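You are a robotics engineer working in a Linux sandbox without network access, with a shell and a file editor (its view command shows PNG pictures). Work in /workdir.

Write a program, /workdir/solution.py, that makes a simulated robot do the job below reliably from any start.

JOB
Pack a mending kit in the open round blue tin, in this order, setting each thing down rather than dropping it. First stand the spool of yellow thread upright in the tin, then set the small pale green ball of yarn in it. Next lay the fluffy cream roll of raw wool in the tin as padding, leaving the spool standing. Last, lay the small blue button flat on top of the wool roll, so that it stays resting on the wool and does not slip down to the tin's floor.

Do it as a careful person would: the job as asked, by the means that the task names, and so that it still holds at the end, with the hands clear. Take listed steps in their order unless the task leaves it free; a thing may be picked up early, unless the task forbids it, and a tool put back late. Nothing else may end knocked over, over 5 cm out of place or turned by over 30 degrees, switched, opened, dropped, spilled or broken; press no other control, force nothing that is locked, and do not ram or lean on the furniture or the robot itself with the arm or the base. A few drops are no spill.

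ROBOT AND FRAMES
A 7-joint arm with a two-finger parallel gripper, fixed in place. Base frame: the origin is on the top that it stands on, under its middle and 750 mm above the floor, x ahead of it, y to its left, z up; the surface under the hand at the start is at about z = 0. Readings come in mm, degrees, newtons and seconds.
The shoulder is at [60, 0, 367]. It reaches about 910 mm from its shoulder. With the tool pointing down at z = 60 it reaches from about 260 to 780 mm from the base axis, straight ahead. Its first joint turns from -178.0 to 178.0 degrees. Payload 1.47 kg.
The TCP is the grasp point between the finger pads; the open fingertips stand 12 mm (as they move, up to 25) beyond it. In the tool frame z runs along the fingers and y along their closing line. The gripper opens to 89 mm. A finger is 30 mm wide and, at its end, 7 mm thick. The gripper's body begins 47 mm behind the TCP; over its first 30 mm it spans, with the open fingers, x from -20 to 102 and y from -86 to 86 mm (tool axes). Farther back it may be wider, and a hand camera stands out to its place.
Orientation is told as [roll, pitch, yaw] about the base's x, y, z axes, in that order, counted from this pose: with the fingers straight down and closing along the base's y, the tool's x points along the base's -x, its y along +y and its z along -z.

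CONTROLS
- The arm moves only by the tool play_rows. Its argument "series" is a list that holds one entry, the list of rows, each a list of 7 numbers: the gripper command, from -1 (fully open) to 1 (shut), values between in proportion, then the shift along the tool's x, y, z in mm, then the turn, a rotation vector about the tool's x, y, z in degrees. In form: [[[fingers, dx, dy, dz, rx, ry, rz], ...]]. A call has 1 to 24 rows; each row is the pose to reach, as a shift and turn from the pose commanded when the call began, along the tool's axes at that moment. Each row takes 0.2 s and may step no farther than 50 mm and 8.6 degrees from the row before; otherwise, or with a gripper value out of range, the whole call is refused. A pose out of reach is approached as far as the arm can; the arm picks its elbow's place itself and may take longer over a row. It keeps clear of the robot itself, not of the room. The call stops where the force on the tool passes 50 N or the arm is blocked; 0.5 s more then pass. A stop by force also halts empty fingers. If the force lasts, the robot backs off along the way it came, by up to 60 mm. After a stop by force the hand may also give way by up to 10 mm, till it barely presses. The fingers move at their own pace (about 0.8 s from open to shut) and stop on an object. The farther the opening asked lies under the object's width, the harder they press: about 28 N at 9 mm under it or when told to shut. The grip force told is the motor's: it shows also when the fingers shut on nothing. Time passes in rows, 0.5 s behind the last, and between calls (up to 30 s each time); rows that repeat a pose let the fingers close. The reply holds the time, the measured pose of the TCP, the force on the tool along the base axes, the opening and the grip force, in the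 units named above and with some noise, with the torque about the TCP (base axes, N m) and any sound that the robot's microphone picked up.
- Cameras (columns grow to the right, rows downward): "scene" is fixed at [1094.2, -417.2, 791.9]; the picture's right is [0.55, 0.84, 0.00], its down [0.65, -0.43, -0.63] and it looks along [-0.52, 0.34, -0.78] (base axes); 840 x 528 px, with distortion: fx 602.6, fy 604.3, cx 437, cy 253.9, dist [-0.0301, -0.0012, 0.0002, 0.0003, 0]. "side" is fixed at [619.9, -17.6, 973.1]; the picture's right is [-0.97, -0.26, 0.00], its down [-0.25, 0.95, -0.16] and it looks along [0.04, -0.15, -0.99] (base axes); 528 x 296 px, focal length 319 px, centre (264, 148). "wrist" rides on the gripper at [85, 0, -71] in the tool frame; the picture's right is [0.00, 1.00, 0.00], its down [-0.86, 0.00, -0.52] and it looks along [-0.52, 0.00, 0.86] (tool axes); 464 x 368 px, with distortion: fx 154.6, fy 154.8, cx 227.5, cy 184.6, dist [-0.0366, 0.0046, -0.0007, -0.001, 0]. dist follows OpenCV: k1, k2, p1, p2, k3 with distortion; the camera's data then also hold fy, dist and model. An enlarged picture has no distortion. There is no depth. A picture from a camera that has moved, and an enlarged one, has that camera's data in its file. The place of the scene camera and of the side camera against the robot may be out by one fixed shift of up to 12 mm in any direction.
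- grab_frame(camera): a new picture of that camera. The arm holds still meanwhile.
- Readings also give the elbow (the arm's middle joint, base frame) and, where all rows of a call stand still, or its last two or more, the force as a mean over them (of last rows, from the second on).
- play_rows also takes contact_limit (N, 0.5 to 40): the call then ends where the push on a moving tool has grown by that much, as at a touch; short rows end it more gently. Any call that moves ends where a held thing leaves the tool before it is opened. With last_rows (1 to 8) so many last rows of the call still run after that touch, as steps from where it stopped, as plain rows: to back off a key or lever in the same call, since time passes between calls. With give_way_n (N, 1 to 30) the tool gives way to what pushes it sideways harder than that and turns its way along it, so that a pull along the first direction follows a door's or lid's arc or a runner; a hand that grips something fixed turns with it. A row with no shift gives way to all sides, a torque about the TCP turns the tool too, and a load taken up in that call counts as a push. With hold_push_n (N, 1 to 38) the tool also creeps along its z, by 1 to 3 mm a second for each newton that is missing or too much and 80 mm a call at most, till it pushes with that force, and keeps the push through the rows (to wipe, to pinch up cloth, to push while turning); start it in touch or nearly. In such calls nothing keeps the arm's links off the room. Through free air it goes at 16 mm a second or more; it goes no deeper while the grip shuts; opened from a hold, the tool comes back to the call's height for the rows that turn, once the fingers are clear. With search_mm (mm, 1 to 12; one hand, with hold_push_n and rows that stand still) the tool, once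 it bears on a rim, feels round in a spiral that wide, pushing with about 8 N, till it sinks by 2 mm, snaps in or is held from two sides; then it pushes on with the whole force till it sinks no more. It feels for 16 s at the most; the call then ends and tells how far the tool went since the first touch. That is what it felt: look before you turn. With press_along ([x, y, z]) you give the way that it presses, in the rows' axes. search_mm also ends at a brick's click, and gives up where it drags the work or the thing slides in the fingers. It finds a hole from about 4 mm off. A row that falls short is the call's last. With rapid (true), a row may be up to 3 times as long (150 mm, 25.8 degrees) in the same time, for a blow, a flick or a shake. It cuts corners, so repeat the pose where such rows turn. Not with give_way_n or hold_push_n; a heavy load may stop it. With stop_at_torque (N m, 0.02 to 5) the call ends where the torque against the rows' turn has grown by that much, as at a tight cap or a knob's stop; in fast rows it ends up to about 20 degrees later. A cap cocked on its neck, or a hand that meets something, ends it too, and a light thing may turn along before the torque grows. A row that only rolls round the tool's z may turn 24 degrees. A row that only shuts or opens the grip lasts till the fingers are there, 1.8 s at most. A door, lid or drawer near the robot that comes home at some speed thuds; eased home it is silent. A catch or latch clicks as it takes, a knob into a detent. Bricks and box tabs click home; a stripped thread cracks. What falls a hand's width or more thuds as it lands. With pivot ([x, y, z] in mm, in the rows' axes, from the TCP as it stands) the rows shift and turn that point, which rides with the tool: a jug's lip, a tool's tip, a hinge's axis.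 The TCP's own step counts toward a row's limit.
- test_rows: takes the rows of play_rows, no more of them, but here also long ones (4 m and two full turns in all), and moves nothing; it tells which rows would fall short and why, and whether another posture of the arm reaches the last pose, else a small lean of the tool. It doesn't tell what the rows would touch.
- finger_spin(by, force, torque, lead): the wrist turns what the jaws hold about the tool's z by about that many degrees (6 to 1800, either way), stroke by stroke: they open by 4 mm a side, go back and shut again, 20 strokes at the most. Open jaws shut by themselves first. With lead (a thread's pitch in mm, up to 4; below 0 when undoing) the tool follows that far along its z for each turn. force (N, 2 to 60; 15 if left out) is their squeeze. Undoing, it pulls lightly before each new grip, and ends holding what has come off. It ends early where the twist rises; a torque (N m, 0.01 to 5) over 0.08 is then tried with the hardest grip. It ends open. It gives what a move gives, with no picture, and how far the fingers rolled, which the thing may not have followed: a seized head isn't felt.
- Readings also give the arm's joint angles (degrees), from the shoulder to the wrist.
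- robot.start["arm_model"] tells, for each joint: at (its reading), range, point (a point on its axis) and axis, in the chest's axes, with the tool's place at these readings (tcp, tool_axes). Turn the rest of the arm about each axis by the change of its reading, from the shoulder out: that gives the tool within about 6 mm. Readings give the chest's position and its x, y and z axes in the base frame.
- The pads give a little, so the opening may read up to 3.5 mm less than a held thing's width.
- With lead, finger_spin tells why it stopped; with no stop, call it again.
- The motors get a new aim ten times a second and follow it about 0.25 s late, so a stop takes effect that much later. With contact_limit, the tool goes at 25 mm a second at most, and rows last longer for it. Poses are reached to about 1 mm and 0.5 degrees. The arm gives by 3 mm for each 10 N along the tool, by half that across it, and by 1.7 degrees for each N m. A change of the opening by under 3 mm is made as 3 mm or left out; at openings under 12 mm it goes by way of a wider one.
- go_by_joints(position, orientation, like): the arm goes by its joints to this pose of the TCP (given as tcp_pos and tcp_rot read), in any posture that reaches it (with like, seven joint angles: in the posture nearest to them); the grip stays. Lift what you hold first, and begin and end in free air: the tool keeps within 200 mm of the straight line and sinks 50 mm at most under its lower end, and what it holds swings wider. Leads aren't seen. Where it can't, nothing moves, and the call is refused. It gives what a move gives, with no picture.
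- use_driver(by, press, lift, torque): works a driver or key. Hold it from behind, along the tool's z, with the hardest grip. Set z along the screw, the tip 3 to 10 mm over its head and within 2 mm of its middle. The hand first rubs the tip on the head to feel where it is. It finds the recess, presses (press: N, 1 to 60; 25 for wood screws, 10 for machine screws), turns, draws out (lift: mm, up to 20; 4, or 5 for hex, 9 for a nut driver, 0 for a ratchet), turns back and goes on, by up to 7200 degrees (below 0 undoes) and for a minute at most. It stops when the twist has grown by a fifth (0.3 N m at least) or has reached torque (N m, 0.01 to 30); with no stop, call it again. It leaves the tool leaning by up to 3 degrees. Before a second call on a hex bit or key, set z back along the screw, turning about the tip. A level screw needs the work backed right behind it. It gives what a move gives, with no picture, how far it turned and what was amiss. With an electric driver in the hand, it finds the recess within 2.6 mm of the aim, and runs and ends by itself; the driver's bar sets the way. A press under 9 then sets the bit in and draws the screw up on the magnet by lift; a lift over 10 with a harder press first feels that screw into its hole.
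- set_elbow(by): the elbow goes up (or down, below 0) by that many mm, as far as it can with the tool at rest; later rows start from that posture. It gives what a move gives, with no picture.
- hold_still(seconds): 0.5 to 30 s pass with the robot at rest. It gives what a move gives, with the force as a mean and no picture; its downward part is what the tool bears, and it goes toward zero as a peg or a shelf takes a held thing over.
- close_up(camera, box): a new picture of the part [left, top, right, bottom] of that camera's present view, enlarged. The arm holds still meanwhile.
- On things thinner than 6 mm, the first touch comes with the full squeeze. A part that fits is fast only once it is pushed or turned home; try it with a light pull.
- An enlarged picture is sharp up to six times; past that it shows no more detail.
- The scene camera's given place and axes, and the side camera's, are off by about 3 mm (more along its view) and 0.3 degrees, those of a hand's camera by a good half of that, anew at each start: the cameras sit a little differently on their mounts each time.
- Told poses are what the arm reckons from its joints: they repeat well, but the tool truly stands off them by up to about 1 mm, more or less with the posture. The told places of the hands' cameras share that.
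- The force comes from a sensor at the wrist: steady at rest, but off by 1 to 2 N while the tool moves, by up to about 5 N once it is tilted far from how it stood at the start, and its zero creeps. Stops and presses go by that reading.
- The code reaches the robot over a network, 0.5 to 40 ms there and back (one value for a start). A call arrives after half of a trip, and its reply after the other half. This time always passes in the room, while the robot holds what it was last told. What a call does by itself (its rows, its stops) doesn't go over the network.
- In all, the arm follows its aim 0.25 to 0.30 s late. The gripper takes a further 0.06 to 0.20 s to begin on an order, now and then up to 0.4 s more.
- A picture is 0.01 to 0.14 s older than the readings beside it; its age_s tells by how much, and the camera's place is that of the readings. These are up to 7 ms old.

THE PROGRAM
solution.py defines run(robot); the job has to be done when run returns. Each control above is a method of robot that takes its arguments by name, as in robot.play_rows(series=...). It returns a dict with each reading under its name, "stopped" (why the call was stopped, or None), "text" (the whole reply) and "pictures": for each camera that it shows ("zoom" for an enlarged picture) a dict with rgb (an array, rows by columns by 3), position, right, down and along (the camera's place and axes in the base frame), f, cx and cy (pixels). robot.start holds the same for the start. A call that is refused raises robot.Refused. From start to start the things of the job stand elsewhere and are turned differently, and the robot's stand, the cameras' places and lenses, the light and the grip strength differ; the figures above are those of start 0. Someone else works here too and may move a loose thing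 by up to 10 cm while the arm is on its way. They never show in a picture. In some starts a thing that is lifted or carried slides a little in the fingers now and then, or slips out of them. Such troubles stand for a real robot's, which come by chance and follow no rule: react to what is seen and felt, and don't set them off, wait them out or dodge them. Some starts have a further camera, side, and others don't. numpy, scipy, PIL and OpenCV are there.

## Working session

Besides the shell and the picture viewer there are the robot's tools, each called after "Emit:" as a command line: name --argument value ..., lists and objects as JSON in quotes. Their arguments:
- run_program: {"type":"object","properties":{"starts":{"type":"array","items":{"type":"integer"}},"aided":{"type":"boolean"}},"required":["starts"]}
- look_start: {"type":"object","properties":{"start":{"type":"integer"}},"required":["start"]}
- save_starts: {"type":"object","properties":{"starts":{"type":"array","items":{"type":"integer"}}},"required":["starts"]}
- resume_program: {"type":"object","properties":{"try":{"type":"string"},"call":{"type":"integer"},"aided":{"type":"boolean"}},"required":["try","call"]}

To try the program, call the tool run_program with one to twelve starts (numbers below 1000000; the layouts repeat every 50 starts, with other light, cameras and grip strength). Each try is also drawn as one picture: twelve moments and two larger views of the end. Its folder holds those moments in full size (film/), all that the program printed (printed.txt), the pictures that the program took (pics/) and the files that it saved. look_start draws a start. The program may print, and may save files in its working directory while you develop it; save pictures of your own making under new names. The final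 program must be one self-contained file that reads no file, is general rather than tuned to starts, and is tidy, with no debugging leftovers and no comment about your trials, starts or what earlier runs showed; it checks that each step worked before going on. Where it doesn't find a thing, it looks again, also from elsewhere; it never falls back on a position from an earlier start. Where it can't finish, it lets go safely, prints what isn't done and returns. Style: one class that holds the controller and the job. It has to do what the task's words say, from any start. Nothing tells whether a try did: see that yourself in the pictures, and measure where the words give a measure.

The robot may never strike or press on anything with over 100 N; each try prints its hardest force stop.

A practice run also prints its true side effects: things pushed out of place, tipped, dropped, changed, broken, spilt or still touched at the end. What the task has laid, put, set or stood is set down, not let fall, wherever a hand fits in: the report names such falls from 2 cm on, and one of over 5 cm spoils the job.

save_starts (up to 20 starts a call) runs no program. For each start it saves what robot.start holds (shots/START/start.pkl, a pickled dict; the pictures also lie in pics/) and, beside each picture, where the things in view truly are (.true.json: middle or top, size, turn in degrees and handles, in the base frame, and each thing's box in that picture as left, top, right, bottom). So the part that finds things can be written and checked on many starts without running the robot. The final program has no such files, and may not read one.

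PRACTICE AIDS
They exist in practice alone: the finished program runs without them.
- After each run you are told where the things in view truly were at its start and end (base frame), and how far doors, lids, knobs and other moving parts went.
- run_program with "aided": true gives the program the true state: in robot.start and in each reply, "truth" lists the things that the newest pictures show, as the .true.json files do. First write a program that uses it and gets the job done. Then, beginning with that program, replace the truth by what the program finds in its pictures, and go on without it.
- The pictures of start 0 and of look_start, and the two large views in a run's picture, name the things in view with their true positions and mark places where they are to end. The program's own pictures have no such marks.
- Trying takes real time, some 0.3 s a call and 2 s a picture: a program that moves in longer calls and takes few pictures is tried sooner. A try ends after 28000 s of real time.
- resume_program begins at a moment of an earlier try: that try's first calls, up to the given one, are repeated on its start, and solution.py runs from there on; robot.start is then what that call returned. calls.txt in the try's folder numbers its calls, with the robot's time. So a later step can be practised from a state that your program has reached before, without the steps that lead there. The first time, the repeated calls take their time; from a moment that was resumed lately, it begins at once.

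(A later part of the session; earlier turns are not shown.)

Emit:
run_program --starts '[22,26,28,29,30,32,34,35]' --aided true

```text
start 22: the program ran to its end; ended at 338 s after 180 calls; force stops 0; side effects: none; picture: runs/021_start22/film.png
truly, at the start (base frame, mm): thread spool middle [667.0, 453.0, 22.0], turned -122.0 degrees; bobbin tin middle [420.0, 430.0, 43.0], turned 0.0 degrees; small green yarn ball middle [272.0, 649.0, 14.0]; roll of raw wool middle [661.0, 361.0, 11.0], turned 17.0 degrees; button middle [609.0, 163.0, 2.0], turned 19.0 degrees; sanding block middle [320.0, 290.0, 15.0], turned 4.0 degrees; white skein middle [318.0, 597.0, 19.0]; waxing sponge middle [470.0, 290.0, 14.0]; warp thread middle [78.0, 425.0, 23.0]; warp thread middle [73.0, 426.0, 23.0]; warp thread middle [67.0, 428.0, 23.0]; wide shed stick middle [385.0, 195.0, 4.0], turned 0.0 degrees; warp thread middle [63.0, 429.0, 23.0]; thick straw skein middle [444.0, 633.0, 27.0]; warp thread middle [57.0, 430.0, 23.0]; warp thread middle [52.0, 432.0, 23.0]
truly, at the end (base frame, mm): thread spool middle [374.0, 463.0, 26.0], turned 6.0 degrees; bobbin tin middle [420.0, 430.0, 43.0], turned 0.0 degrees; small green yarn ball middle [456.0, 390.0, 18.0]; roll of raw wool middle [445.0, 457.0, 15.0], turned 34.0 degrees; button middle [446.0, 456.0, 27.0], turned 34.0 degrees; sanding block middle [320.0, 290.0, 15.0], turned 4.0 degrees; wide shed stick middle [385.0, 195.0, 4.0], turned 0.0 degrees; waxing sponge middle [470.0, 290.0, 14.0]; warp thread middle [78.0, 425.0, 23.0]; warp thread middle [73.0, 426.0, 23.0]; warp thread middle [67.0, 428.0, 23.0]; warp thread middle [63.0, 429.0, 23.0]; white skein middle [318.0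, 597.0, 19.0]; warp thread middle [57.0, 430.0, 23.0]; warp thread middle [52.0, 432.0, 23.0]; thread spool middle [590.0, 435.0, 22.0], turned 0.0 degrees
truly, parts that move: licker-in roller turns from 0 (shut) to 360 (open) degrees: 0 at the start, 0 to 0 on the way, 0 at the end; drum carder crank turns from 0 (shut) to 360 (open) degrees: 0 at the start, 0 to 0 on the way, 0 at the end

start 26: the program ran to its end; ended at 258 s after 140 calls; force stops 0; side effects: none; picture: runs/021_start26/film.png
truly, at the start (base frame, mm): thread spool middle [668.0, 485.0, 22.0], turned 40.0 degrees; bobbin tin middle [470.0, 430.0, 43.0], turned 0.0 degrees; small green yarn ball middle [322.0, 649.0, 14.0]; roll of raw wool middle [678.0, 212.0, 11.0], turned -11.0 degrees; button middle [648.0, 289.0, 2.0], turned 118.0 degrees; warp thread middle [128.0, 425.0, 23.0]; warp thread middle [123.0, 426.0, 23.0]; warp thread middle [117.0, 428.0, 23.0]; warp thread middle [113.0, 429.0, 23.0]; warp thread middle [107.0, 430.0, 23.0]; warp thread middle [102.0, 432.0, 23.0]; warp thread middle [96.0, 433.0, 23.0]; warp thread middle [92.0, 434.0, 23.0]; warp thread middle [86.0, 436.0, 23.0]; warp thread middle [81.0, 437.0, 23.0]; warp thread middle [75.0, 435.0, 23.0]
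truly, at the end (base frame, mm): thread spool middle [427.0, 466.0, 26.0], turned 146.0 degrees; bobbin tin middle [470.0, 430.0, 43.0], turned 0.0 degrees; small green yarn ball middle [492.0, 396.0, 18.0]; roll of raw wool middle [496.0, 457.0, 15.0], turned 46.0 degrees; button middle [496.0, 458.0, 27.0], turned 139.0 degrees; sanding block middle [370.0, 290.0, 15.0], turned 4.0 degrees; wide shed stick middle [435.0, 195.0, 4.0], turned 0.0 degrees; waxing sponge middle [520.0, 290.0, 14.0]; warp thread middle [128.0, 425.0, 23.0]; warp thread middle [123.0, 426.0, 23.0]; warp thread middle [117.0, 428.0, 23.0]; warp thread middle [113.0, 429.0, 23.0]; warp thread middle [107.0, 430.0, 23.0]; warp thread middle [102.0, 432.0, 23.0]; white skein middle [368.0, 597.0, 19.0]; warp thread middle [96.0, 433.0, 23.0]
truly, parts that move: licker-in roller turns from 0 (shut) to 360 (open) degrees: 0 at the start, 0 to 0 on the way, 0 at the end; drum carder crank turns from 0 (shut) to 360 (open) degrees: 0 at the start, 0 to 0 on the way, 0 at the end

start 28: the program ran to its end; ended at 256 s after 142 calls; force stops 0; side effects: none; picture: runs/021_start28/film.png
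truly, at the start (base frame, mm): thread spool middle [735.0, 467.0, 22.0], turned 169.0 degrees; bobbin tin middle [520.0, 430.0, 43.0], turned 0.0 degrees; small green yarn ball middle [372.0, 649.0, 14.0]; roll of raw wool middle [736.0, 300.0, 11.0], turned 18.0 degrees; button middle [765.0, 208.0, 2.0], turned 135.0 degrees; wide shed stick middle [485.0, 195.0, 4.0], turned 0.0 degrees
truly, at the end (base frame, mm): thread spool middle [491.0, 465.0, 26.0], turned -100.0 degrees; bobbin tin middle [520.0, 430.0, 43.0], turned 0.0 degrees; small green yarn ball middle [549.0, 390.0, 18.0]; roll of raw wool middle [559.0, 444.0, 15.0], turned 43.0 degrees; button middle [561.0, 445.0, 27.0], turned 144.0 degrees; sanding block middle [420.0, 290.0, 15.0], turned 4.0 degrees; wide shed stick middle [485.0, 195.0, 4.0], turned 0.0 degrees; waxing sponge middle [570.0, 290.0, 14.0]; warp thread middle [178.0, 425.0, 23.0]; warp thread middle [173.0, 426.0, 23.0]; warp thread middle [167.0, 428.0, 23.0]; warp thread middle [163.0, 429.0, 23.0]; warp thread middle [157.0, 430.0, 23.0]; warp thread middle [152.0, 432.0, 23.0]; warp thread middle [146.0, 433.0, 23.0]; white skein middle [418.0, 597.0, 19.0]
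truly, parts that move: licker-in roller turns from 0 (shut) to 360 (open) degrees: 0 at the start, 0 to 0 on the way, 0 at the end; drum carder crank turns from 0 (shut) to 360 (open) degrees: 0 at the start, 0 to 0 on the way, 0 at the end

start 29: the program ran to its end; ended at 272 s after 151 calls; force stops 0; side effects: carder crank was changed; picture: runs/021_start29/film.png
truly, at the start (base frame, mm): thread spool middle [668.0, 485.0, 22.0], turned 40.0 degrees; bobbin tin middle [470.0, 430.0, 43.0], turned 0.0 degrees; small green yarn ball middle [322.0, 649.0, 14.0]; roll of raw wool middle [707.0, 272.0, 11.0], turned 130.0 degrees; button middle [638.0, 376.0, 2.0], turned -131.0 degrees; waxing sponge middle [520.0, 290.0, 14.0]; wide shed stick middle [435.0, 195.0, 4.0], turned 0.0 degrees; sanding block middle [370.0, 290.0, 15.0], turned 4.0 degrees; thread spool middle [640.0, 435.0, 22.0], turned 0.0 degrees; thread spool middle [640.0, 535.0, 22.0], turned 80.0 degrees; white skein middle [368.0, 597.0, 19.0]; licker-in roller middle [878.0, 336.0, 79.0], turned to 0.0 degrees (shut 0.0, open 360.0)
truly, at the end (base frame, mm): thread spool middle [426.0, 467.0, 26.0], turned 146.0 degrees; bobbin tin middle [470.0, 430.0, 43.0], turned 0.0 degrees; small green yarn ball middle [492.0, 397.0, 18.0]; roll of raw wool middle [495.0, 455.0, 15.0], turned -134.0 degrees; button middle [502.0, 459.0, 27.0], turned -117.0 degrees; sanding block middle [370.0, 290.0, 15.0], turned 4.0 degrees; wide shed stick middle [435.0, 195.0, 4.0], turned 0.0 degrees; waxing sponge middle [520.0, 290.0, 14.0]; warp thread middle [128.0, 425.0, 23.0]; warp thread middle [123.0, 426.0, 23.0]; warp thread middle [117.0, 428.0, 23.0]; warp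 thread middle [113.0, 429.0, 23.0]; warp thread middle [107.0, 430.0, 23.0]; warp thread middle [102.0, 432.0, 23.0]; warp thread middle [96.0, 433.0, 23.0]; white skein middle [368.0, 597.0, 19.0]
truly, parts that move: licker-in roller turns from 0 (shut) to 360 (open) degrees: 0 at the start, 0 to 3.5 on the way, 3.5 at the end; drum carder crank turns from 0 (shut) to 360 (open) degrees: 0 at the start, 0 to 13.6 on the way, 13.6 at the end

start 30: the program ran to its end; ended at 235 s after 236 calls; force stops 0; side effects: none; picture: runs/021_start30/film.png
truly, at the start (base frame, mm): thread spool middle [706.0, 457.0, 22.0], turned 164.0 degrees; bobbin tin middle [470.0, 430.0, 43.0], turned 0.0 degrees; small green yarn ball middle [322.0, 649.0, 14.0]; roll of raw wool middle [685.0, 166.0, 11.0], turned 76.0 degrees; button middle [613.0, 278.0, 2.0], turned 101.0 degrees; sanding block middle [370.0, 290.0, 15.0], turned 4.0 degrees; wide shed stick middle [435.0, 195.0, 4.0], turned 0.0 degrees; waxing sponge middle [520.0, 290.0, 14.0]; warp thread middle [128.0, 425.0, 23.0]; warp thread middle [123.0, 426.0, 23.0]; warp thread middle [117.0, 428.0, 23.0]; warp thread middle [113.0, 429.0, 23.0]; warp thread middle [107.0, 430.0, 23.0]; warp thread middle [102.0, 432.0, 23.0]; warp thread middle [96.0, 433.0, 23.0]; warp thread middle [92.0, 434.0, 23.0]
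truly, at the end (base frame, mm): thread spool middle [777.0, 483.0, 22.0], turned 160.0 degrees; bobbin tin middle [470.0, 430.0, 43.0], turned 0.0 degrees; small green yarn ball middle [322.0, 649.0, 14.0]; roll of raw wool middle [685.0, 166.0, 11.0], turned 76.0 degrees; button middle [613.0, 278.0, 2.0], turned 101.0 degrees; waxing sponge middle [520.0, 290.0, 14.0]; thread spool middle [640.0, 435.0, 22.0], turned 0.0 degrees; thread spool middle [640.0, 535.0, 22.0], turned 80.0 degrees; sanding block middle [370.0, 290.0, 15.0], turned 4.0 degrees; wide shed stick middle [435.0, 195.0, 4.0], turned 0.0 degrees; licker-in roller middle [878.0, 336.0, 79.0], turned to -0.2 degrees (shut 0.0, open 360.0); thick straw skein middle [494.0, 633.0, 27.0]; drum carder crank middle [883.0, 440.0, 106.0], turned to -1.0 degrees (shut 0.0, open 360.0); grey and orange skein middle [584.0, 649.0, 17.0]; white skein middle [368.0, 597.0, 19.0]; small red skein middle [463.0, 639.0, 8.0]
truly, parts that move: licker-in roller turns from 0 (shut) to 360 (open) degrees: 0 at the start, -0.2 to 0 on the way, -0.2 at the end; drum carder crank turns from 0 (shut) to 360 (open) degrees: 0 at the start, -1 to 0 on the way, -1 at the end
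Stopped: too many tries with the spool
Not done: stand the yellow spool in the tin
Not done: set the green yarn ball in the tin
Not done: lay the wool roll in the tin
Not done: lay the blue button on the wool

start 32: the program ran to its end; ended at 284 s after 145 calls; force stops 0; side effects: none; picture: runs/021_start32/film.png
truly, at the start (base frame, mm): thread spool middle [711.0, 488.0, 22.0], turned 115.0 degrees; bobbin tin middle [470.0, 430.0, 43.0], turned 0.0 degrees; small green yarn ball middle [322.0, 649.0, 14.0]; roll of raw wool middle [698.0, 374.0, 11.0], turned -71.0 degrees; button middle [573.0, 293.0, 2.0], turned -89.0 degrees; wide shed stick middle [435.0, 195.0, 4.0], turned 0.0 degrees; sanding block middle [370.0, 290.0, 15.0], turned 4.0 degrees; waxing sponge middle [520.0, 290.0, 14.0]
truly, at the end (base frame, mm): thread spool middle [424.0, 467.0, 26.0], turned -122.0 degrees; bobbin tin middle [470.0, 430.0, 43.0], turned 0.0 degrees; small green yarn ball middle [491.0, 395.0, 18.0]; roll of raw wool middle [498.0, 457.0, 15.0], turned -139.0 degrees; button middle [502.0, 459.0, 27.0], turned -38.0 degrees; sanding block middle [370.0, 290.0, 15.0], turned 4.0 degrees; wide shed stick middle [435.0, 195.0, 4.0], turned 0.0 degrees; waxing sponge middle [520.0, 290.0, 14.0]; warp thread middle [128.0, 425.0, 23.0]; warp thread middle [123.0, 426.0, 23.0]; warp thread middle [117.0, 428.0, 23.0]; warp thread middle [113.0, 429.0, 23.0]; warp thread middle [107.0, 430.0, 23.0]; warp thread middle [102.0, 432.0, 23.0]; warp thread middle [96.0, 433.0, 23.0]; white skein middle [368.0, 597.0, 19.0]
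truly, parts that move: licker-in roller turns from 0 (shut) to 360 (open) degrees: 0 at the start, 0 to 0 on the way, 0 at the end; drum carder crank turns from 0 (shut) to 360 (open) degrees: 0 at the start, 0 to 0 on the way, 0 at the end

start 34: the program ran to its end; ended at 269 s after 149 calls; force stops 0; side effects: none; picture: runs/021_start34/film.png
truly, at the start (base frame, mm): thread spool middle [652.0, 477.0, 22.0], turned -93.0 degrees; bobbin tin middle [420.0, 430.0, 43.0], turned 0.0 degrees; small green yarn ball middle [272.0, 649.0, 14.0]; roll of raw wool middle [671.0, 219.0, 11.0], turned -105.0 degrees; button middle [675.0, 299.0, 2.0], turned 121.0 degrees; warp thread middle [78.0, 425.0, 23.0]; warp thread middle [73.0, 426.0, 23.0]; warp thread middle [67.0, 428.0, 23.0]; warp thread middle [63.0, 429.0, 23.0]; warp thread middle [57.0, 430.0, 23.0]; warp thread middle [52.0, 432.0, 23.0]; warp thread middle [46.0, 433.0, 23.0]; warp thread middle [42.0, 434.0, 23.0]; warp thread middle [36.0, 436.0, 23.0]; warp thread middle [31.0, 437.0, 23.0]; warp thread middle [25.0, 435.0, 23.0]
truly, at the end (base frame, mm): thread spool middle [372.0, 465.0, 26.0], turned 32.0 degrees; bobbin tin middle [420.0, 430.0, 43.0], turned 0.0 degrees; small green yarn ball middle [455.0, 390.0, 18.0]; roll of raw wool middle [445.0, 457.0, 15.0], turned -130.0 degrees; button middle [449.0, 462.0, 27.0], turned 97.0 degrees; sanding block middle [320.0, 290.0, 15.0], turned 4.0 degrees; wide shed stick middle [385.0, 195.0, 4.0], turned 0.0 degrees; waxing sponge middle [470.0, 290.0, 14.0]; warp thread middle [78.0, 425.0, 23.0]; warp thread middle [73.0, 426.0, 23.0]; warp thread middle [67.0, 428.0, 23.0]; warp thread middle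 [63.0, 429.0, 23.0]; white skein middle [318.0, 597.0, 19.0]; warp thread middle [57.0, 430.0, 23.0]; warp thread middle [52.0, 432.0, 23.0]; thread spool middle [590.0, 435.0, 22.0], turned 0.0 degrees
truly, parts that move: licker-in roller turns from 0 (shut) to 360 (open) degrees: 0 at the start, 0 to 0 on the way, 0 at the end; drum carder crank turns from 0 (shut) to 360 (open) degrees: 0 at the start, 0 to 0 on the way, 0 at the end

start 35: the program ran to its end; ended at 264 s after 144 calls; force stops 0; side effects: none; picture: runs/021_start35/film.png
truly, at the start (base frame, mm): thread spool middle [756.0, 472.0, 22.0], turned -8.0 degrees; bobbin tin middle [520.0, 430.0, 43.0], turned 0.0 degrees; small green yarn ball middle [372.0, 649.0, 14.0]; roll of raw wool middle [715.0, 260.0, 11.0], turned -95.0 degrees; button middle [734.0, 170.0, 2.0], turned -7.0 degrees; wide shed stick middle [485.0, 195.0, 4.0], turned 0.0 degrees
truly, at the end (base frame, mm): thread spool middle [477.0, 469.0, 26.0], turned 90.0 degrees; bobbin tin middle [520.0, 430.0, 43.0], turned 0.0 degrees; small green yarn ball middle [551.0, 387.0, 18.0]; roll of raw wool middle [546.0, 443.0, 15.0], turned -137.0 degrees; button middle [548.0, 446.0, 27.0], turned 15.0 degrees; sanding block middle [420.0, 290.0, 15.0], turned 4.0 degrees; wide shed stick middle [485.0, 195.0, 4.0], turned 0.0 degrees; waxing sponge middle [570.0, 290.0, 14.0]; warp thread middle [178.0, 425.0, 23.0]; warp thread middle [173.0, 426.0, 23.0]; warp thread middle [167.0, 428.0, 23.0]; warp thread middle [163.0, 429.0, 23.0]; warp thread middle [157.0, 430.0, 23.0]; warp thread middle [152.0, 432.0, 23.0]; warp thread middle [146.0, 433.0, 23.0]; white skein middle [418.0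, 597.0, 19.0]
truly, parts that move: licker-in roller turns from 0 (shut) to 360 (open) degrees: 0 at the start, 0 to 0 on the way, 0 at the end; drum carder crank turns from 0 (shut) to 360 (open) degrees: 0 at the start, 0 to 0 on the way, 0 at the end
```

```bash
cd /workdir; ls; ls dev runs | head -150; wc -l dev/part_*.py dev/dbg.py solution.py
```

```text
__pycache__
dev
dev_bak1
pics
runs
shots
solution.py
start0
dev:
base.py
build.sh
cache.pkl
cache.py
core.py
dbg.py
ds.py
e1.py
e2.py
e3.py
e4.py
ed.py
errs.py
exp1.py
exp2.py
exp3.py
geo.py
kit.py
lg.sh
m1.png
m2.png
mont.py
o1.txt
o2.txt
off.py
part_a.py
part_b.py
part_c.py
part_d.py
part_v.py
show.py
showv.py
st1.py
st2.py
st3.py
summ.py
t1.py
t2.py
t3.py
t4.py
v1.py
v2.py
v3.py
v4.py
v5.py
wool.pkl
x1.py
x2.py
x3.py
x4.py
x5.py
x6.py
x7.py
x8.py
yel.pkl

runs:
003_start0
004_start0
005_start10
005_start6
006_start10
007_start9
008_start9
009_start9
010_start0
010_start36
011_start0
011_start1
011_start14
011_start28
012_start1
013_start0
013_start13
013_start15
013_start20
013_start25
013_start4
013_start6
013_start8
014_start0
014_start13
014_start27
014_start33
014_start36
014_start6
015_start0
015_start10
015_start14
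015_start23
015_start31
015_start36
015_start37
015_start39
016_start1
016_start2
016_start3
016_start5
017_start1
017_start11
017_start12
017_start3
017_start5
017_start7
018_start3
019_start3
020_start16
020_start17
020_start18
020_start19
020_start21
020_start22
020_start24
020_start3
021_start22
021_start26
021_start28
021_start29
021_start30
021_start32
021_start34
021_start35
   284 dev/part_a.py
    90 dev/part_b.py
    76 dev/part_c.py
   240 dev/part_d.py
   140 dev/part_v.py
    79 dev/dbg.py
   909 solution.py
  1818 total
```

```bash
cd /workdir; cat dev/part_a.py
```

```text
"""Pack a mending kit into the blue tin: spool, yarn ball, wool roll, and a button on the wool.

Lengths are in mm and angles in degrees, in the base frame. Things are found in the hand camera's
pictures, and what stands around them is measured by stereo. Each grip and each way down is the one
that keeps a model of the hand clearest of it. Things are set down by touch and checked by sight.
"""
import contextlib
import itertools

import cv2
import numpy as np
from scipy.spatial.transform import Rotation

UP = np.array([0.0, 0.0, 1.0])
LEVEL = np.array([1.0, 1.0, 0.0])

# The robot: the tool's axes with the fingers down, and the lens in those axes.
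DOWN_AXES = np.diag([-1.0, 1.0, -1.0])
LENS, LENS_TILT = np.array([85.0, 0.0, -71.0]), 31.2
SHOULDER = np.array([60.0, 0.0, 367.0])
ARM_LENGTH, WRIST_BACK, WRIST_SIDE = 648.0, 246.8, 76.0
FULL_GAP = 88.8
SAFE_HEIGHT, VIEW_HEIGHT, SEARCH_HEIGHT = 250.0, 350.0, 420.0

# The things: (length, width, height), and the finger gaps at which each one is held.
TIN_RADIUS, TIN_HEIGHT, TIN_FLOOR, TIN_WALL = 97.0, 85.0, 4.0, 6.0
SIZE = {"spool": (28, 28, 43), "ball": (37, 37, 29), "wool": (84, 39, 21), "button": (22, 22, 4)}
HELD_GAP = {"spool": (20, 32), "ball": (18, 33), "wool": (29, 52), "button": (16, 25)}
STEPS = {"spool": "stand the yellow spool in the tin", "ball": "set the green yarn ball in the tin",
         "wool": "lay the wool roll in the tin", "button": "lay the blue button on the wool"}
LIKENESS = {"spool": 0.85, "ball": 0.6, "wool": 0.58, "button": 0.62}
OUTLINE_HEIGHT = {"spool": 42.0, "ball": 14.5, "wool": 10.5, "button": 3.0}
LEAST_TILT = {"spool": -45, "ball": -18, "button": -33}
# Where each thing best lies, from the tin's middle: away from the robot, and to its left.
BEST_SPOT = {"spool": (-5, 58), "ball": (-10, -54), "wool": (20, 0)}


class MendingKit:
    """The arm's controller, its eyes and the packing job."""

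    def __init__(self, robot):
        self.robot = robot
        self.state = robot.start
        self.grip = -1.0
        self.lens_error = np.zeros(2)
        self.overview = None
        self.tin = None
        self.last_seen = {}
        self.failed_grips = []
        self.packed = {}
        self.clutter = np.empty((0, 3))
        self.held = None
        self.way = None

    # ------------------------------------------------------------------ geometry

    @staticmethod
    def unit(angle):
        return np.array([np.cos(np.radians(angle)), np.sin(np.radians(angle)), 0.0])

    @staticmethod
    def heading(vector):
        return np.degrees(np.arctan2(vector[1], vector[0]))

    @staticmethod
    def apart(one, other):
        return np.hypot(*(one[:2] - other[:2]))

    @staticmethod
    def wrapped(angle):
        return (angle + 180) % 360 - 180

    def in_tin(self, point):
        return self.apart(point, self.tin) < TIN_RADIUS

    def outward(self, point):
        return self.heading(point - SHOULDER)

    @staticmethod
    def leaned(yaw, lean):
        """Tool axes with the camera on the side `yaw` and the fingers leaning toward the vector `lean`."""
        level = Rotation.from_euler("z", yaw + 180, degrees=True)
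        return (Rotation.from_rotvec([lean[1], -lean[0], 0], degrees=True) * level).as_matrix() @ DOWN_AXES

    def tilted(self, yaw, tilt, sideways=0.0):
        """Tool axes tilted about the closing line; a positive tilt lifts the camera."""
        return self.leaned(yaw, tilt * self.unit(yaw) + sideways * self.unit(yaw + 90))

    def yaw_and_lean(self, axes):
        lean = self.unit(self.heading(axes[:, 2])) * np.degrees(np.arccos(np.clip(-axes[2, 2], -1, 1)))
        return self.heading(Rotation.from_rotvec([-lean[1], lean[0], 0], degrees=True).apply(axes[:, 0])), lean

    @staticmethod
    def wrist(point, axes):
        back = point - WRIST_BACK * axes[:, 2]
        out = back - SHOULDER
        out -= (out @ axes[:, 2]) * axes[:, 2]
        return back - WRIST_SIDE * out / np.linalg.norm(out)

    def spare_reach(self, point, axes):
        """How much farther the arm could stretch at this pose; below zero where it is out of reach."""
        span = np.linalg.norm(self.wrist(point, axes) - SHOULDER)
        return min(ARM_LENGTH - span, span - 200)

    # ------------------------------------------------------------------ motion

    def pose(self):
        turn = Rotation.from_euler("xyz", self.state["tcp_rot"], degrees=True)
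        return np.array(self.state["tcp_pos"], float), turn.as_matrix() @ DOWN_AXES

    def play(self, path, **options):
        """Run through up to 24 poses; False if the call was stopped or fell short."""
        start, axes = self.pose()
        rows = [[self.grip, *axes.T @ (point - start), *Rotation.from_matrix(axes.T @ turned).as_rotvec(degrees=True)]
                for point, turned in path]
        self.state = self.robot.play_rows(series=[np.array(rows).tolist()], **options)
        return not self.state["stopped"] and "out of reach" not in self.state["text"]

    def route(self, begin, end, step):
        """Poses on a straight line, rolling the way that the last joint has room for."""
        (start, now), (target, axes) = begin, end
        (yaw, lean), (end_yaw, end_lean) = self.yaw_and_lean(now), self.yaw_and_lean(axes)
        roll = self.state["joint angles"][6] + self.wrapped(self.outward(target) - self.outward(start))
        turn = self.wrapped(end_yaw - yaw)
        turn = min((turn - 360, turn, turn + 360), key=lambda t: abs(roll - t) + 0.2 * abs(t))
        count = int(max(np.linalg.norm(target - start) / step, (abs(turn) + np.linalg.norm(end_lean - lean)) / 7)) + 1
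        return [(start + s * (target - start), self.leaned(yaw + s * turn, lean + s * (end_lean - lean)))
                for s in np.linspace(0, 1, count + 1)[1:]]

    def move(self, target, axes=None, step=40.0, rest=0, **options):
        """Go straight to a pose and stay for `rest` rows; False if stopped."""
        path = self.route(self.pose(), (target, self.pose()[1] if axes is None else axes), step)
        path += path[-1:] * rest
        return all(self.play(path[k:k + 24], **options) for k in range(0, len(path), 24))

    @staticmethod
    def on_way(way, height):
        """The point of a way in at some height."""
        return np.array([np.interp(height, way["corners"][:, 2], values) for values in way["corners"].T])

    def follow(self, height, step=20.0, rest=0, **options):
        """Go up or down the present way in to some height; False if stopped."""
        now = self.pose()[0][2]
        low, high = sorted((now, height))
        corners = [c for c in self.way["corners"] if low + 2 < c[2] < high - 2][::1 if height > now else -1]
        return (all(self.move(corner, self.way["axes"], step, **options) for corner in corners)
                and self.move(self.on_way(self.way, height), self.way["axes"], step, rest, **options))

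    def rise(self):
        """Bring the hand above everything on the table, leaving the way it came in."""
        if self.way and not self.follow(SAFE_HEIGHT):
            self.follow(SAFE_HEIGHT)
        self.way = None
        point = self.pose()[0]
        if point[2] < SAFE_HEIGHT - 15:
            self.move(point * LEVEL + SAFE_HEIGHT * UP)

    def unwind(self):
        """Undo a twisted posture, which would cost the arm its reach, where the upper arm stands upright."""
        if abs(self.state["joint angles"][2]) > 55:
            out = self.outward(self.pose()[0])
            self.move(SHOULDER * LEVEL + 440 * self.unit(out) + 290 * UP, self.tilted(out, 0))
            self.state = self.robot.set_elbow(by=300)
            with contextlib.suppress(self.robot.Refused):
                self.state = self.robot.go_by_joints(position=self.state["tcp_pos"], orientation=self.state["tcp_rot"],
                                                     like=[out, 0, 0, 125, 0, 55, 0])

    def set_gap(self, gap):
        self.grip = float(np.clip(1 - 2 * gap / FULL_GAP, -1, 1))

    def fingers(self, gap):
        self.set_gap(gap)
        self.play([self.pose()] * 3)

    def touch_down(self, point, axes, beyond):
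        """Sink to where a touch is expected, and up to `beyond` farther; the height of the touch, or None."""
        last = np.inf
        while not self.move(point - beyond * UP, axes, step=0.8, contact_limit=2.0):
            height = self.pose()[0][2]
            if height < point[2] + 2 or height > last - 1:
                return height
            last = height
        return None

    # ------------------------------------------------------------------ room for the hand

    @staticmethod
    def tip(gap):
        """How far the fingertips stand beyond the TCP."""
        return np.sqrt(55.0 ** 2 - (gap / 2 - 8.9) ** 2) - 30

    def hand(self, gap):
        """Rounded boxes (middle, half size, radius, in tool axes) that cover the hand's half at y > 0."""
        side, tip = gap / 2, self.tip(gap)
        hinge, knuckle = np.array([side + 11, tip - 46]), np.array([44.5 + 0.44 * gap, -41 - 0.27 * gap])
        finger = [[0, side + 3.5, tip - 19, 15, 3.5, 19, 0], [0, side + 9.5, tip - 27, 8, 3.5, 19, 0],
                  [0, side + 6, tip - 56, 8, 5, 10, 6], [0, knuckle[0] - 8, knuckle[1] - 14, 2, 5, 14, 5]]
        link = [[0, *(hinge + share * (knuckle - hinge)), 2, 2, 2, 5] for share in (0.25, 0.5, 0.75)]
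        body = [[0, 0, -70, 16, 41, 14, 10], [0, 0, -115, 17, 33, 25, 18], [0, 0, -205, 0, 0, 45, 44],
                [-43, 0, -105, 12, 19, 25, 0]]
        camera = [[91, 0, -81, 5, 4, 5, 11]] + [[x, 0, z, 0, 0, 0, 11] for x, z in ((72, -95), (55, -107), (40, -118))]
        return np.array(finger + link + body + camera, np.float32)

    def clearance(self, point, axes, parts, cloud):
        """The least distance, up to 20, from the hand's parts and the wrist to the cloud's points."""
        if not len(cloud) or cloud[:, 2].max() < point[2] - 60:
            return 20.0
        local = ((cloud - point) @ axes).astype(np.float32).T
        local[1] = np.abs(local[1])
        near = local[:, (local[0] > -85) & (local[0] < 128) & (local[1] < 105) & (local[2] < 85)]
        least = min(20.0, np.linalg.norm(cloud - self.wrist(point, axes), axis=1).min() - 55)
        if near.size:
            out = np.abs(near[None] - parts[:, :3, None]) - parts[:, 3:6, None]
            gaps = np.sqrt((np.maximum(out, 0) ** 2).sum(1)) + np.minimum(out.max(1), 0) - parts[:, 6:]
            least = min(least, gaps.min())
        return float(least)

    def crowding(self, points, axes, parts, clouds, budget=np.inf):
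        """A cost for coming near the low and the tall obstacles, counted up to a budget, and the least clearance."""
        low = tall = 20.0
        for point in points:
            low = min(low, self.clearance(point, axes, parts, clouds[0]))
            tall = min(tall, self.clearance(point, axes, parts, clouds[1]))
            cost = max(0, 9 - low) ** 2 / 6 + max(0, 16 - tall) ** 2 / 8
            if cost > budget:
                break
        return cost, min(low, tall)

    def circle(self, centre, radius, levels):
        angles = np.arange(0, 360, 280 / radius)
        return np.array([centre * LEVEL + radius * self.unit(a) + z * UP for a in angles for z in levels])

    def outline(self, name, thing):
        """Points on a known thing's surface."""
        length, width, height = SIZE[name]
        if name == "spool" and thing["lying"]:
            length, height = height, length
        centres = [thing["at"] + s * self.unit(thing["yaw"]) for s in np.arange(width - length, length - width + 1, 15) / 2]
        return np.vstack([self.circle(c, width / 2, thing["at"][2] + height * np.array([0.3, 0.65, 1])) for c in centres])

    def obstacles(self, without=None):
        """The points that the hand has to keep off, and those to give a wider berth: tall things and the spool."""
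        wall = [self.circle(self.tin, radius, np.linspace(5, TIN_HEIGHT, 9)) for radius in (TIN_RADIUS - TIN_WALL, TIN_RADIUS)]
        inside = {name: self.outline(name, thing) for name, thing in self.packed.items() if name != without}
        spool = inside.pop("spool", np.empty((0, 3)))
        outside = self.clutter[np.hypot(*(self.clutter - self.tin)[:, :2].T) > TIN_RADIUS + 7]
        return np.vstack([*wall, outside[outside[:, 2] < 60], *inside.values()]), np.vstack([outside[outside[:, 2] >= 60], spool])

    def ways(self, point, axes):
        """Ways out from a pose (up, aside or back, and up again), as their cost and their corners."""
        yaw = self.yaw_and_lean(axes)[0]
        legs = [(40, -axes[:, 2]), (14, -axes[:, 2])] + [(40, self.unit(yaw + a) + 0.3 * UP) for a in (180, 135, 225, 90, 270)]
        for length in (0, 35, 70, 120):
            for lift, direction in legs if length else legs[:1]:
                turn = point + lift * UP
                corner = turn + length * direction
                corners = np.array([point, turn, corner, corner * LEVEL + max(SAFE_HEIGHT, corner[2]) * UP])
                if min(self.spare_reach(c, axes) for c in corners) > 1:
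                    yield self.apart(corner, point) / 100 + (40 - lift) / 50, corners

    def best_way(self, options, clouds, keep=40):
        """Of the options (cost, point, axes, parts, load), the cheapest one, with a way in to it."""
        ranked = []
        for option in sorted(options, key=lambda o: o["cost"]):
            if len(ranked) >= keep and option["cost"] > ranked[keep - 1]["total"]:
                break
            spare = self.spare_reach(option["point"], option["axes"])
            if spare > 1:
                cost, least = self.crowding([option["point"]], option["axes"], option["parts"], clouds)
                ranked.append(dict(option, total=option["cost"] + cost + max(0, 10 - spare) ** 2 / 15, least=least))
                ranked.sort(key=lambda o: o["total"])
        best = dict(total=np.inf)
        for option in ranked[:keep]:
            parts = np.vstack([option["parts"], option["load"]])
            for detour, corners in self.ways(option["point"], option["axes"]):
                budget = 2 * (best["total"] - option["total"] - detour)
                if budget > 0:
                    points = np.vstack([np.linspace(a, b, int(np.linalg.norm(b - a) / 14) + 1, endpoint=False)
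                                        for a, b in zip(corners[1:], corners[2:])])
                    cost, least = self.crowding(points, option["axes"], parts, clouds, budget)
                    if cost < budget:
                        best = dict(option, total=option["total"] + detour + cost / 2, corners=corners,
                                    least=min(least, option["least"]))
        return best if "corners" in best else None
```

```bash
cd /workdir; cat dev/part_c.py dev/part_d.py
```

```text
    # ------------------------------------------------------------------ choosing grips and places

    def grip_option(self, name, thing, cost, point, axes, gap, yaw, tilt):
        """A grip at a pose, with the balls that cover the thing once it is in the fingers."""
        length, width, height = SIZE[name]
        along = self.unit(thing["yaw"])
        if name == "spool":
            centres = [14 * UP + s * along for s in (-8, 8)] if thing["lying"] else [13 * UP, 30 * UP]
        else:
            centres = [height / 2 * UP + s * along for s in np.arange(width - length, length - width + 1, 22.5) / 2]
        load = [[*axes.T @ (thing["at"] + c - point), 0, 0, 0, width / 2] for c in centres]
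        load = [[x, abs(y), *rest] for x, y, *rest in load]
        roll = self.wrapped(yaw - self.outward(point))
        cost += (tilt / (22 if tilt > 0 else 15)) ** 2 + abs(roll) / 200
        cost += 4 * sum(self.apart(point, way["point"]) < 15 and np.abs(axes - way["axes"]).max() < 0.3 for way in self.failed_grips)
        return dict(name=name, roll=roll, cost=cost, point=point, axes=axes, gap=gap, tilt=tilt, parts=self.hand(gap),
                    load=np.array(load, np.float32), foot=self.tilted(yaw, tilt).T @ (thing["at"] - point) * [1, 0, 1])

    def pinch_point(self, spot, axes, gap, above, bite):
        """The TCP at which the pads stop `above` a spot and are centred on it `bite` higher up."""
        sign = 1 if axes[2, 0] >= 0 else -1
        slope = max(abs(axes[2, 0] / axes[2, 2]), 1e-3)
        inset = (min(bite / slope, 30 * np.hypot(1, slope) - bite * slope) - bite * slope) / 2
        corner = axes @ [-15 * sign, 0, self.tip(gap)]
        return spot - corner - sign * inset * self.unit(self.heading(axes[:, 0])) + above * UP

    def grips(self, name, thing):
        """All the ways to take a thing, each with a cost that grows with how awkward it is."""
        at, out = thing["at"], self.outward(thing["at"])
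        if name == "wool":
            for flip, skew, tilt, sideways, shift, room in itertools.product(
                    (0, 180), (0, -10, 10, -20, 20, -30, 30), (0, 8, 16, 24, 30, 36, 42), (0, -8, 8), (0, -14, 14), (20, 12)):
                yaw = thing["yaw"] + flip + skew
                gap = 39 / np.cos(np.radians(skew)) + 32 * np.tan(np.radians(abs(skew))) + room
                axes = self.tilted(yaw, tilt, sideways)
                point = self.pinch_point(at + shift * self.unit(thing["yaw"]), axes, 39, 2 + abs(sideways) / 2, 9)
                cost = (skew / 14) ** 2 + abs(sideways) / 2 + abs(shift) / 9 + (20 - room) / 5
                if abs(self.wrapped(yaw - out)) <= 160:
                    yield self.grip_option(name, thing, cost, point, axes, gap, yaw, tilt)
            return
        tilts = [tilt for tilt in (-45, -42, -38, -33, -28, -23, -18, -12, -6, 0, 6, 12, 18, 24, 28, 32, 36, 39, 42, 45, 48)
                 if tilt >= LEAST_TILT[name]]
        for yaw, tilt in itertools.product(out + np.arange(-160, 161, 8), tilts):
            axes = self.tilted(yaw, tilt)
            if name == "button":
                choices = [((34 - gap) ** 2 / 12, self.pinch_point(at, axes, 22, 0, 1.4), gap) for gap in (34, 30, 27)]
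            elif name == "ball":
                choices = [((52 - gap) / 4, self.pinch_point(at, axes, 25, 3, 11), gap) for gap in (52, 45)]
            else:
                choices = [(cost + (44 - gap) / 4, at + 41 * UP - axes @ [x * np.clip(tilt / 30, -1, 1), 0, z], gap)
                           for cost, x, z in ((0, 4, 4), (1, 7, 11), (3, 9, 17)) for gap in (44, 38)]
            for cost, point, gap in choices:
                yield self.grip_option(name, thing, cost, point, axes, gap, yaw, tilt)

    def places(self):
        """All the ways to set the held thing down at the tilt at which it was taken."""
        held, out = self.held, self.outward(self.tin)
        name = held["name"]
        if name == "button":
            wool = self.packed["wool"]
            choices = [(wool["at"] + shift * self.unit(wool["yaw"]) + SIZE["wool"][2] * UP, wool["yaw"] + flip + skew,
                        abs(shift) / 3 + abs(skew) / 15)
                       for shift, flip, skew in itertools.product((0, -7, 7, -14, 14), (0, 180), range(-90, 90, 15))]
        else:
            best = self.tin + BEST_SPOT[name][0] * self.unit(out) + BEST_SPOT[name][1] * self.unit(out + 90)
            spots = [best + 12 * np.array([i, j, 0]) + TIN_FLOOR * UP for i in range(-12, 13) for j in range(-12, 13)]
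            choices = [(spot, out + yaw, self.apart(spot, best) / 8 + (abs(np.sin(np.radians(yaw))) * 4 if name == "wool" else 0))
                       for spot in spots if self.apart(spot, self.tin) < TIN_RADIUS - 25 for yaw in range(-150, 151, 15)]
        gap = max(self.state["finger_gap"], SIZE[name][1]) + 10
        parts = np.vstack([self.hand(gap), self.hand(self.state["finger_gap"])[:2], held["load"]])
        for spot, yaw, cost in choices:
            if abs(self.wrapped(yaw - out)) <= 160:
                axes = self.tilted(yaw, held["tilt"])
                yield dict(cost=cost + abs(self.wrapped(yaw - out) - held["roll"]) / 200, point=spot - axes @ held["foot"], axes=axes,
                           gap=gap, parts=parts, load=held["load"], spot=spot, yaw=yaw)

    # ------------------------------------------------------------------ looking for things

    def look_at(self, point, yaw, back, height):
        """A wide picture of a point from some way behind it."""
        self.look_down(point * LEVEL - back * self.unit(yaw) + height * UP, yaw)
        return self.wide_photo()

    def find_tin(self):
        """Find the tin where the fixed cameras show it, or else by looking all around."""
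        around = [SHOULDER + 560 * self.unit(angle) for angle in (0, -35, -70, 35, 70)]
        leads = [self.spot_tin(picture, around[0], 450) for camera, picture in self.robot.start["pictures"].items()
                 if camera != "wrist"]
        for lead in [lead for lead in leads if lead is not None] + around:
            self.overview = self.look_at(lead, self.outward(lead), 150, SEARCH_HEIGHT)
            tin = self.spot_tin(self.overview, lead, 260)
            if tin is not None:
                return tin
        raise RuntimeError("the tin was not found")

    def true_up_camera(self):
        """Measure the tin from two opposite sides; half of the difference is the camera's own error."""
        places = []
        for turn in (80, -100):
            picture = self.look_at(self.tin, self.outward(self.tin) + turn, 120, VIEW_HEIGHT + 20)
            places.append(self.spot_tin(picture, self.tin, 20))
        if all(place is not None for place in places) and self.apart(*places) < 20:
            self.lens_error = np.array([picture["right"], picture["down"]]) @ (places[1] - places[0]) / 2
            self.tin = np.mean(places, axis=0)

    def sees_past_tin(self, lens, point):
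        """Whether the tin's wall leaves the sight of a point on the table, or on the tin's floor, free."""
        sight = np.linspace(point, point + (lens - point) * TIN_HEIGHT / lens[2], 10)
        return np.abs(np.hypot(*(sight - self.tin)[:, :2].T) - TIN_RADIUS).min() > 16

    def study(self, name, guess, recentre=True):
        """Look closely at where a thing should be; if it is near there, map what stands around it."""
        out = self.outward(guess)
        steps = [(110, 0), (70, 70), (70, -70), (170, 0), (0, 90), (0, -90)] + ([] if name == "spool" else [(40, 0), (0, 0), (-20, 0)])
        lenses = [guess * LEVEL - back * self.unit(out) + side * self.unit(out + 90) + VIEW_HEIGHT * UP for back, side in steps]
        for lens in sorted(lenses, key=lambda lens: not self.sees_past_tin(lens, guess))[:4]:
            wide = self.look_at(lens, out, 0, VIEW_HEIGHT)
            for rough in self.sightings(name, wide, guess * LEVEL, 130):
                close = self.photo_of(rough["at"], 85)
                thing = self.spot(name, close, rough["at"], 15)
                if thing and thing["sure"]:
                    if recentre and self.apart(thing["at"], guess) > 40:
                        return self.study(name, thing["at"], False) or self.study(name, guess, False)
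                    self.map_clutter(name, thing, wide, close)
                    return thing
        return None

    def leads(self, name):
        """Places to look for a thing: where it was last, and what looks like it in views from all around the tin."""
        if name in self.last_seen:
            yield self.last_seen[name]
        out = self.outward(self.tin)
        for view in (None, (0, 0), (190, -60), (50, -220), (90, 200), (210, -240), (250, 120), (-130, -120), (-130, 150)):
            middle, picture = self.tin, self.overview
            if view:
                middle = self.tin + view[0] * self.unit(out) + view[1] * self.unit(out + 90)
                picture = self.look_at(middle, self.outward(middle), 150, SEARCH_HEIGHT)
            yield from (thing["at"] for thing in self.sightings(name, picture, middle, 400))

    def find(self, name):
        tried = []
        for lead in self.leads(name):
            if all(self.apart(lead, place) > 30 for place in tried):
                tried.append(lead)
                thing = self.study(name, lead)
                if thing:
                    return thing
        raise RuntimeError(f"the {name} was not found")

    def in_place(self, name, thing):
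        """Whether a thing is as the job wants it."""
        if name != "button":
            return self.in_tin(thing["at"]) and not thing["lying"]
        wool = self.packed.get("wool")
        return bool(wool) and all(abs((thing["at"] - wool["at"]) @ self.unit(wool["yaw"] + turn)) < most
                                  for turn, most in ((0, 30), (90, 11)))

    def inspect(self):
        """Measure the tin and what is in it, and strike off whatever is not as it should be."""
        tin = self.spot_tin(self.look_at(self.tin, self.outward(self.tin), 130, VIEW_HEIGHT), self.tin, 130)
        self.tin = self.find_tin() if tin is None else tin
        picture = self.photo_of(self.tin + 20 * UP, 105)
        for name in [name for name in STEPS if name in self.packed]:
            floor = TIN_FLOOR + (SIZE["wool"][2] if name == "button" else 0)
            thing = self.spot(name, picture, self.tin + floor * UP, 90)
            if thing and self.in_place(name, thing):
                self.packed[name] = thing
            else:
                self.last_seen[name] = (thing or self.packed[name])["at"]
                del self.packed[name]

    # ------------------------------------------------------------------ the job

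    def holding(self):
        return bool(self.held) and HELD_GAP[self.held["name"]][0] < self.state["finger_gap"] < HELD_GAP[self.held["name"]][1]

    def approach(self, name, thing, way):
        """Bring the open fingers over a thing; False if stopped, or if the thing has been moved meanwhile."""
        self.set_gap(way["gap"])
        self.unwind()
        if not self.move(way["corners"][-1], way["axes"]):
            return False
        self.way = way
        lens = way["axes"] @ LENS
        if not self.follow(max(way["point"][2] + 40, SIZE[name][2] + np.hypot(*lens[:2]) - lens[2]), rest=3):
            return False
        seen_twice = name in self.last_seen and self.apart(self.last_seen[name], thing["at"]) < 5
        return seen_twice or bool(self.spot(name, self.photo_of(thing["at"], 60), thing["at"], 10))

    def grasp(self, way):
        """Go down the last part of a way, shut the fingers and lift a little; False if nothing is in them."""
        point = way["point"]
        if not self.follow(point[2] + 5, step=3, rest=1, contact_limit=4.0):
            return False
        if way["name"] == "button":
            touch = self.touch_down(point, way["axes"], 4)
            if touch is None or touch > point[2] + 3:
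                return False
            point = point * LEVEL + (touch + 0.2) * UP
            self.move(point, way["axes"], rest=2)
        elif not self.move(point, way["axes"], step=1.5, rest=2, contact_limit=4.0):
            return False
        self.fingers(0)
        self.held = way
        if self.holding():
            self.follow(point[2] + 12, step=4)
        return self.holding()

    def pick(self, name, thing):
        """Take a thing by the best grip there is room for; False if that failed."""
        way = self.best_way(self.grips(name, thing), self.obstacles())
        there = way and way["least"] > -4 and self.approach(name, thing, way)
        self.last_seen[name] = thing["at"]
        if there and not self.grasp(way):
            self.failed_grips.append(way)
        return self.holding()

    def carry(self, way):
        """Carry the held thing over to another way down, as low as there is room; False if it is lost."""
        height = SAFE_HEIGHT
        if self.way:
            parts = np.vstack([self.hand(self.state["finger_gap"]), way["load"]])
            cloud = np.vstack(self.obstacles())
            for level in np.arange(way["point"][2] + 125, SAFE_HEIGHT, 25):
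                route = self.route((self.on_way(self.way, level), self.way["axes"]), (self.on_way(way, level), way["axes"]), 15)
                if all(self.clearance(*pose, parts, cloud) > 15 and self.spare_reach(*pose) > 3 for pose in route):
                    height = level
                    break
            if not self.follow(height):
                return False
            self.way = None
        if not self.move(self.on_way(way, height), way["axes"], step=25, rest=3):
            return False
        self.way = way
        return self.holding()

    def set_down(self, way):
        """Lower the held thing until it touches, and let go; False if it could not be set down there."""
        point = way["point"]
        if not self.follow(point[2] + 40) or not self.follow(point[2] + 14, step=3, contact_limit=3.0):
            return False
        if self.touch_down(point, way["axes"], 10) is None or not self.holding():
            return False
        self.held = None
        self.fingers(way["gap"])
        self.follow(point[2] + 30, step=5)
        return True

    def tin_stays(self):
        tin = self.spot_tin(self.photo_of(self.tin + TIN_HEIGHT * UP, 150), self.tin, 110, least=0.3)
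        return tin is not None and self.apart(tin, self.tin) < 10

    def put(self, name):
        """Set the held thing in its place; after a failure, look at the tin again."""
        seen_twice = False
        for _ in range(4):
            ready = name != "button" or "wool" in self.packed
            way = ready and self.best_way(self.places(), self.obstacles(without="wool" if name == "button" else None), keep=15)
            if not way or way["least"] < -3:
                return
            if self.carry(way) and (seen_twice or self.tin_stays()) and self.set_down(way):
                self.packed[name] = dict(at=way["spot"], yaw=way["yaw"], lying=False)
            if not self.holding():
                return
            tin = self.tin
            self.inspect()
            seen_twice = self.apart(tin, self.tin) < 5

    def free_hand(self):
        """Set what is still held back where it was taken, or open the fingers if it is gone."""
        if self.holding():
            self.rise()
            if not (self.carry(self.held) and self.set_down(self.held)) and self.holding():
                raise RuntimeError(f"the {self.held['name']} could not be set down")
        if self.held:
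            self.last_seen[self.held["name"]] = self.pose()[0] * LEVEL
            self.fingers(self.held["gap"])
            self.held = None

    def pack(self, name):
        """One try at one step of the job."""
        thing = self.find(name)
        if self.in_place(name, thing):
            self.packed[name] = thing
            return
        picked = self.pick(name, thing)
        if picked:
            self.put(name)
        self.free_hand()
        if picked:
            self.inspect()

    def run(self):
        tries = dict.fromkeys(STEPS, 0)
        try:
            self.tin = self.find_tin()
            self.true_up_camera()
            while len(self.packed) < len(STEPS):
                name = next(name for name in STEPS if name not in self.packed)
                tries[name] += 1
                if tries[name] > 7:
                    raise RuntimeError(f"too many tries with the {name}")
                self.pack(name)
        except (RuntimeError, self.robot.Refused) as trouble:
            print("Stopped:", trouble)
            with contextlib.suppress(RuntimeError, self.robot.Refused):
                self.free_hand()
        self.rise()
        for name, step in STEPS.items():
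            if name not in self.packed:
                print("Not done:", step)


def run(robot):
    MendingKit(robot).run()
```

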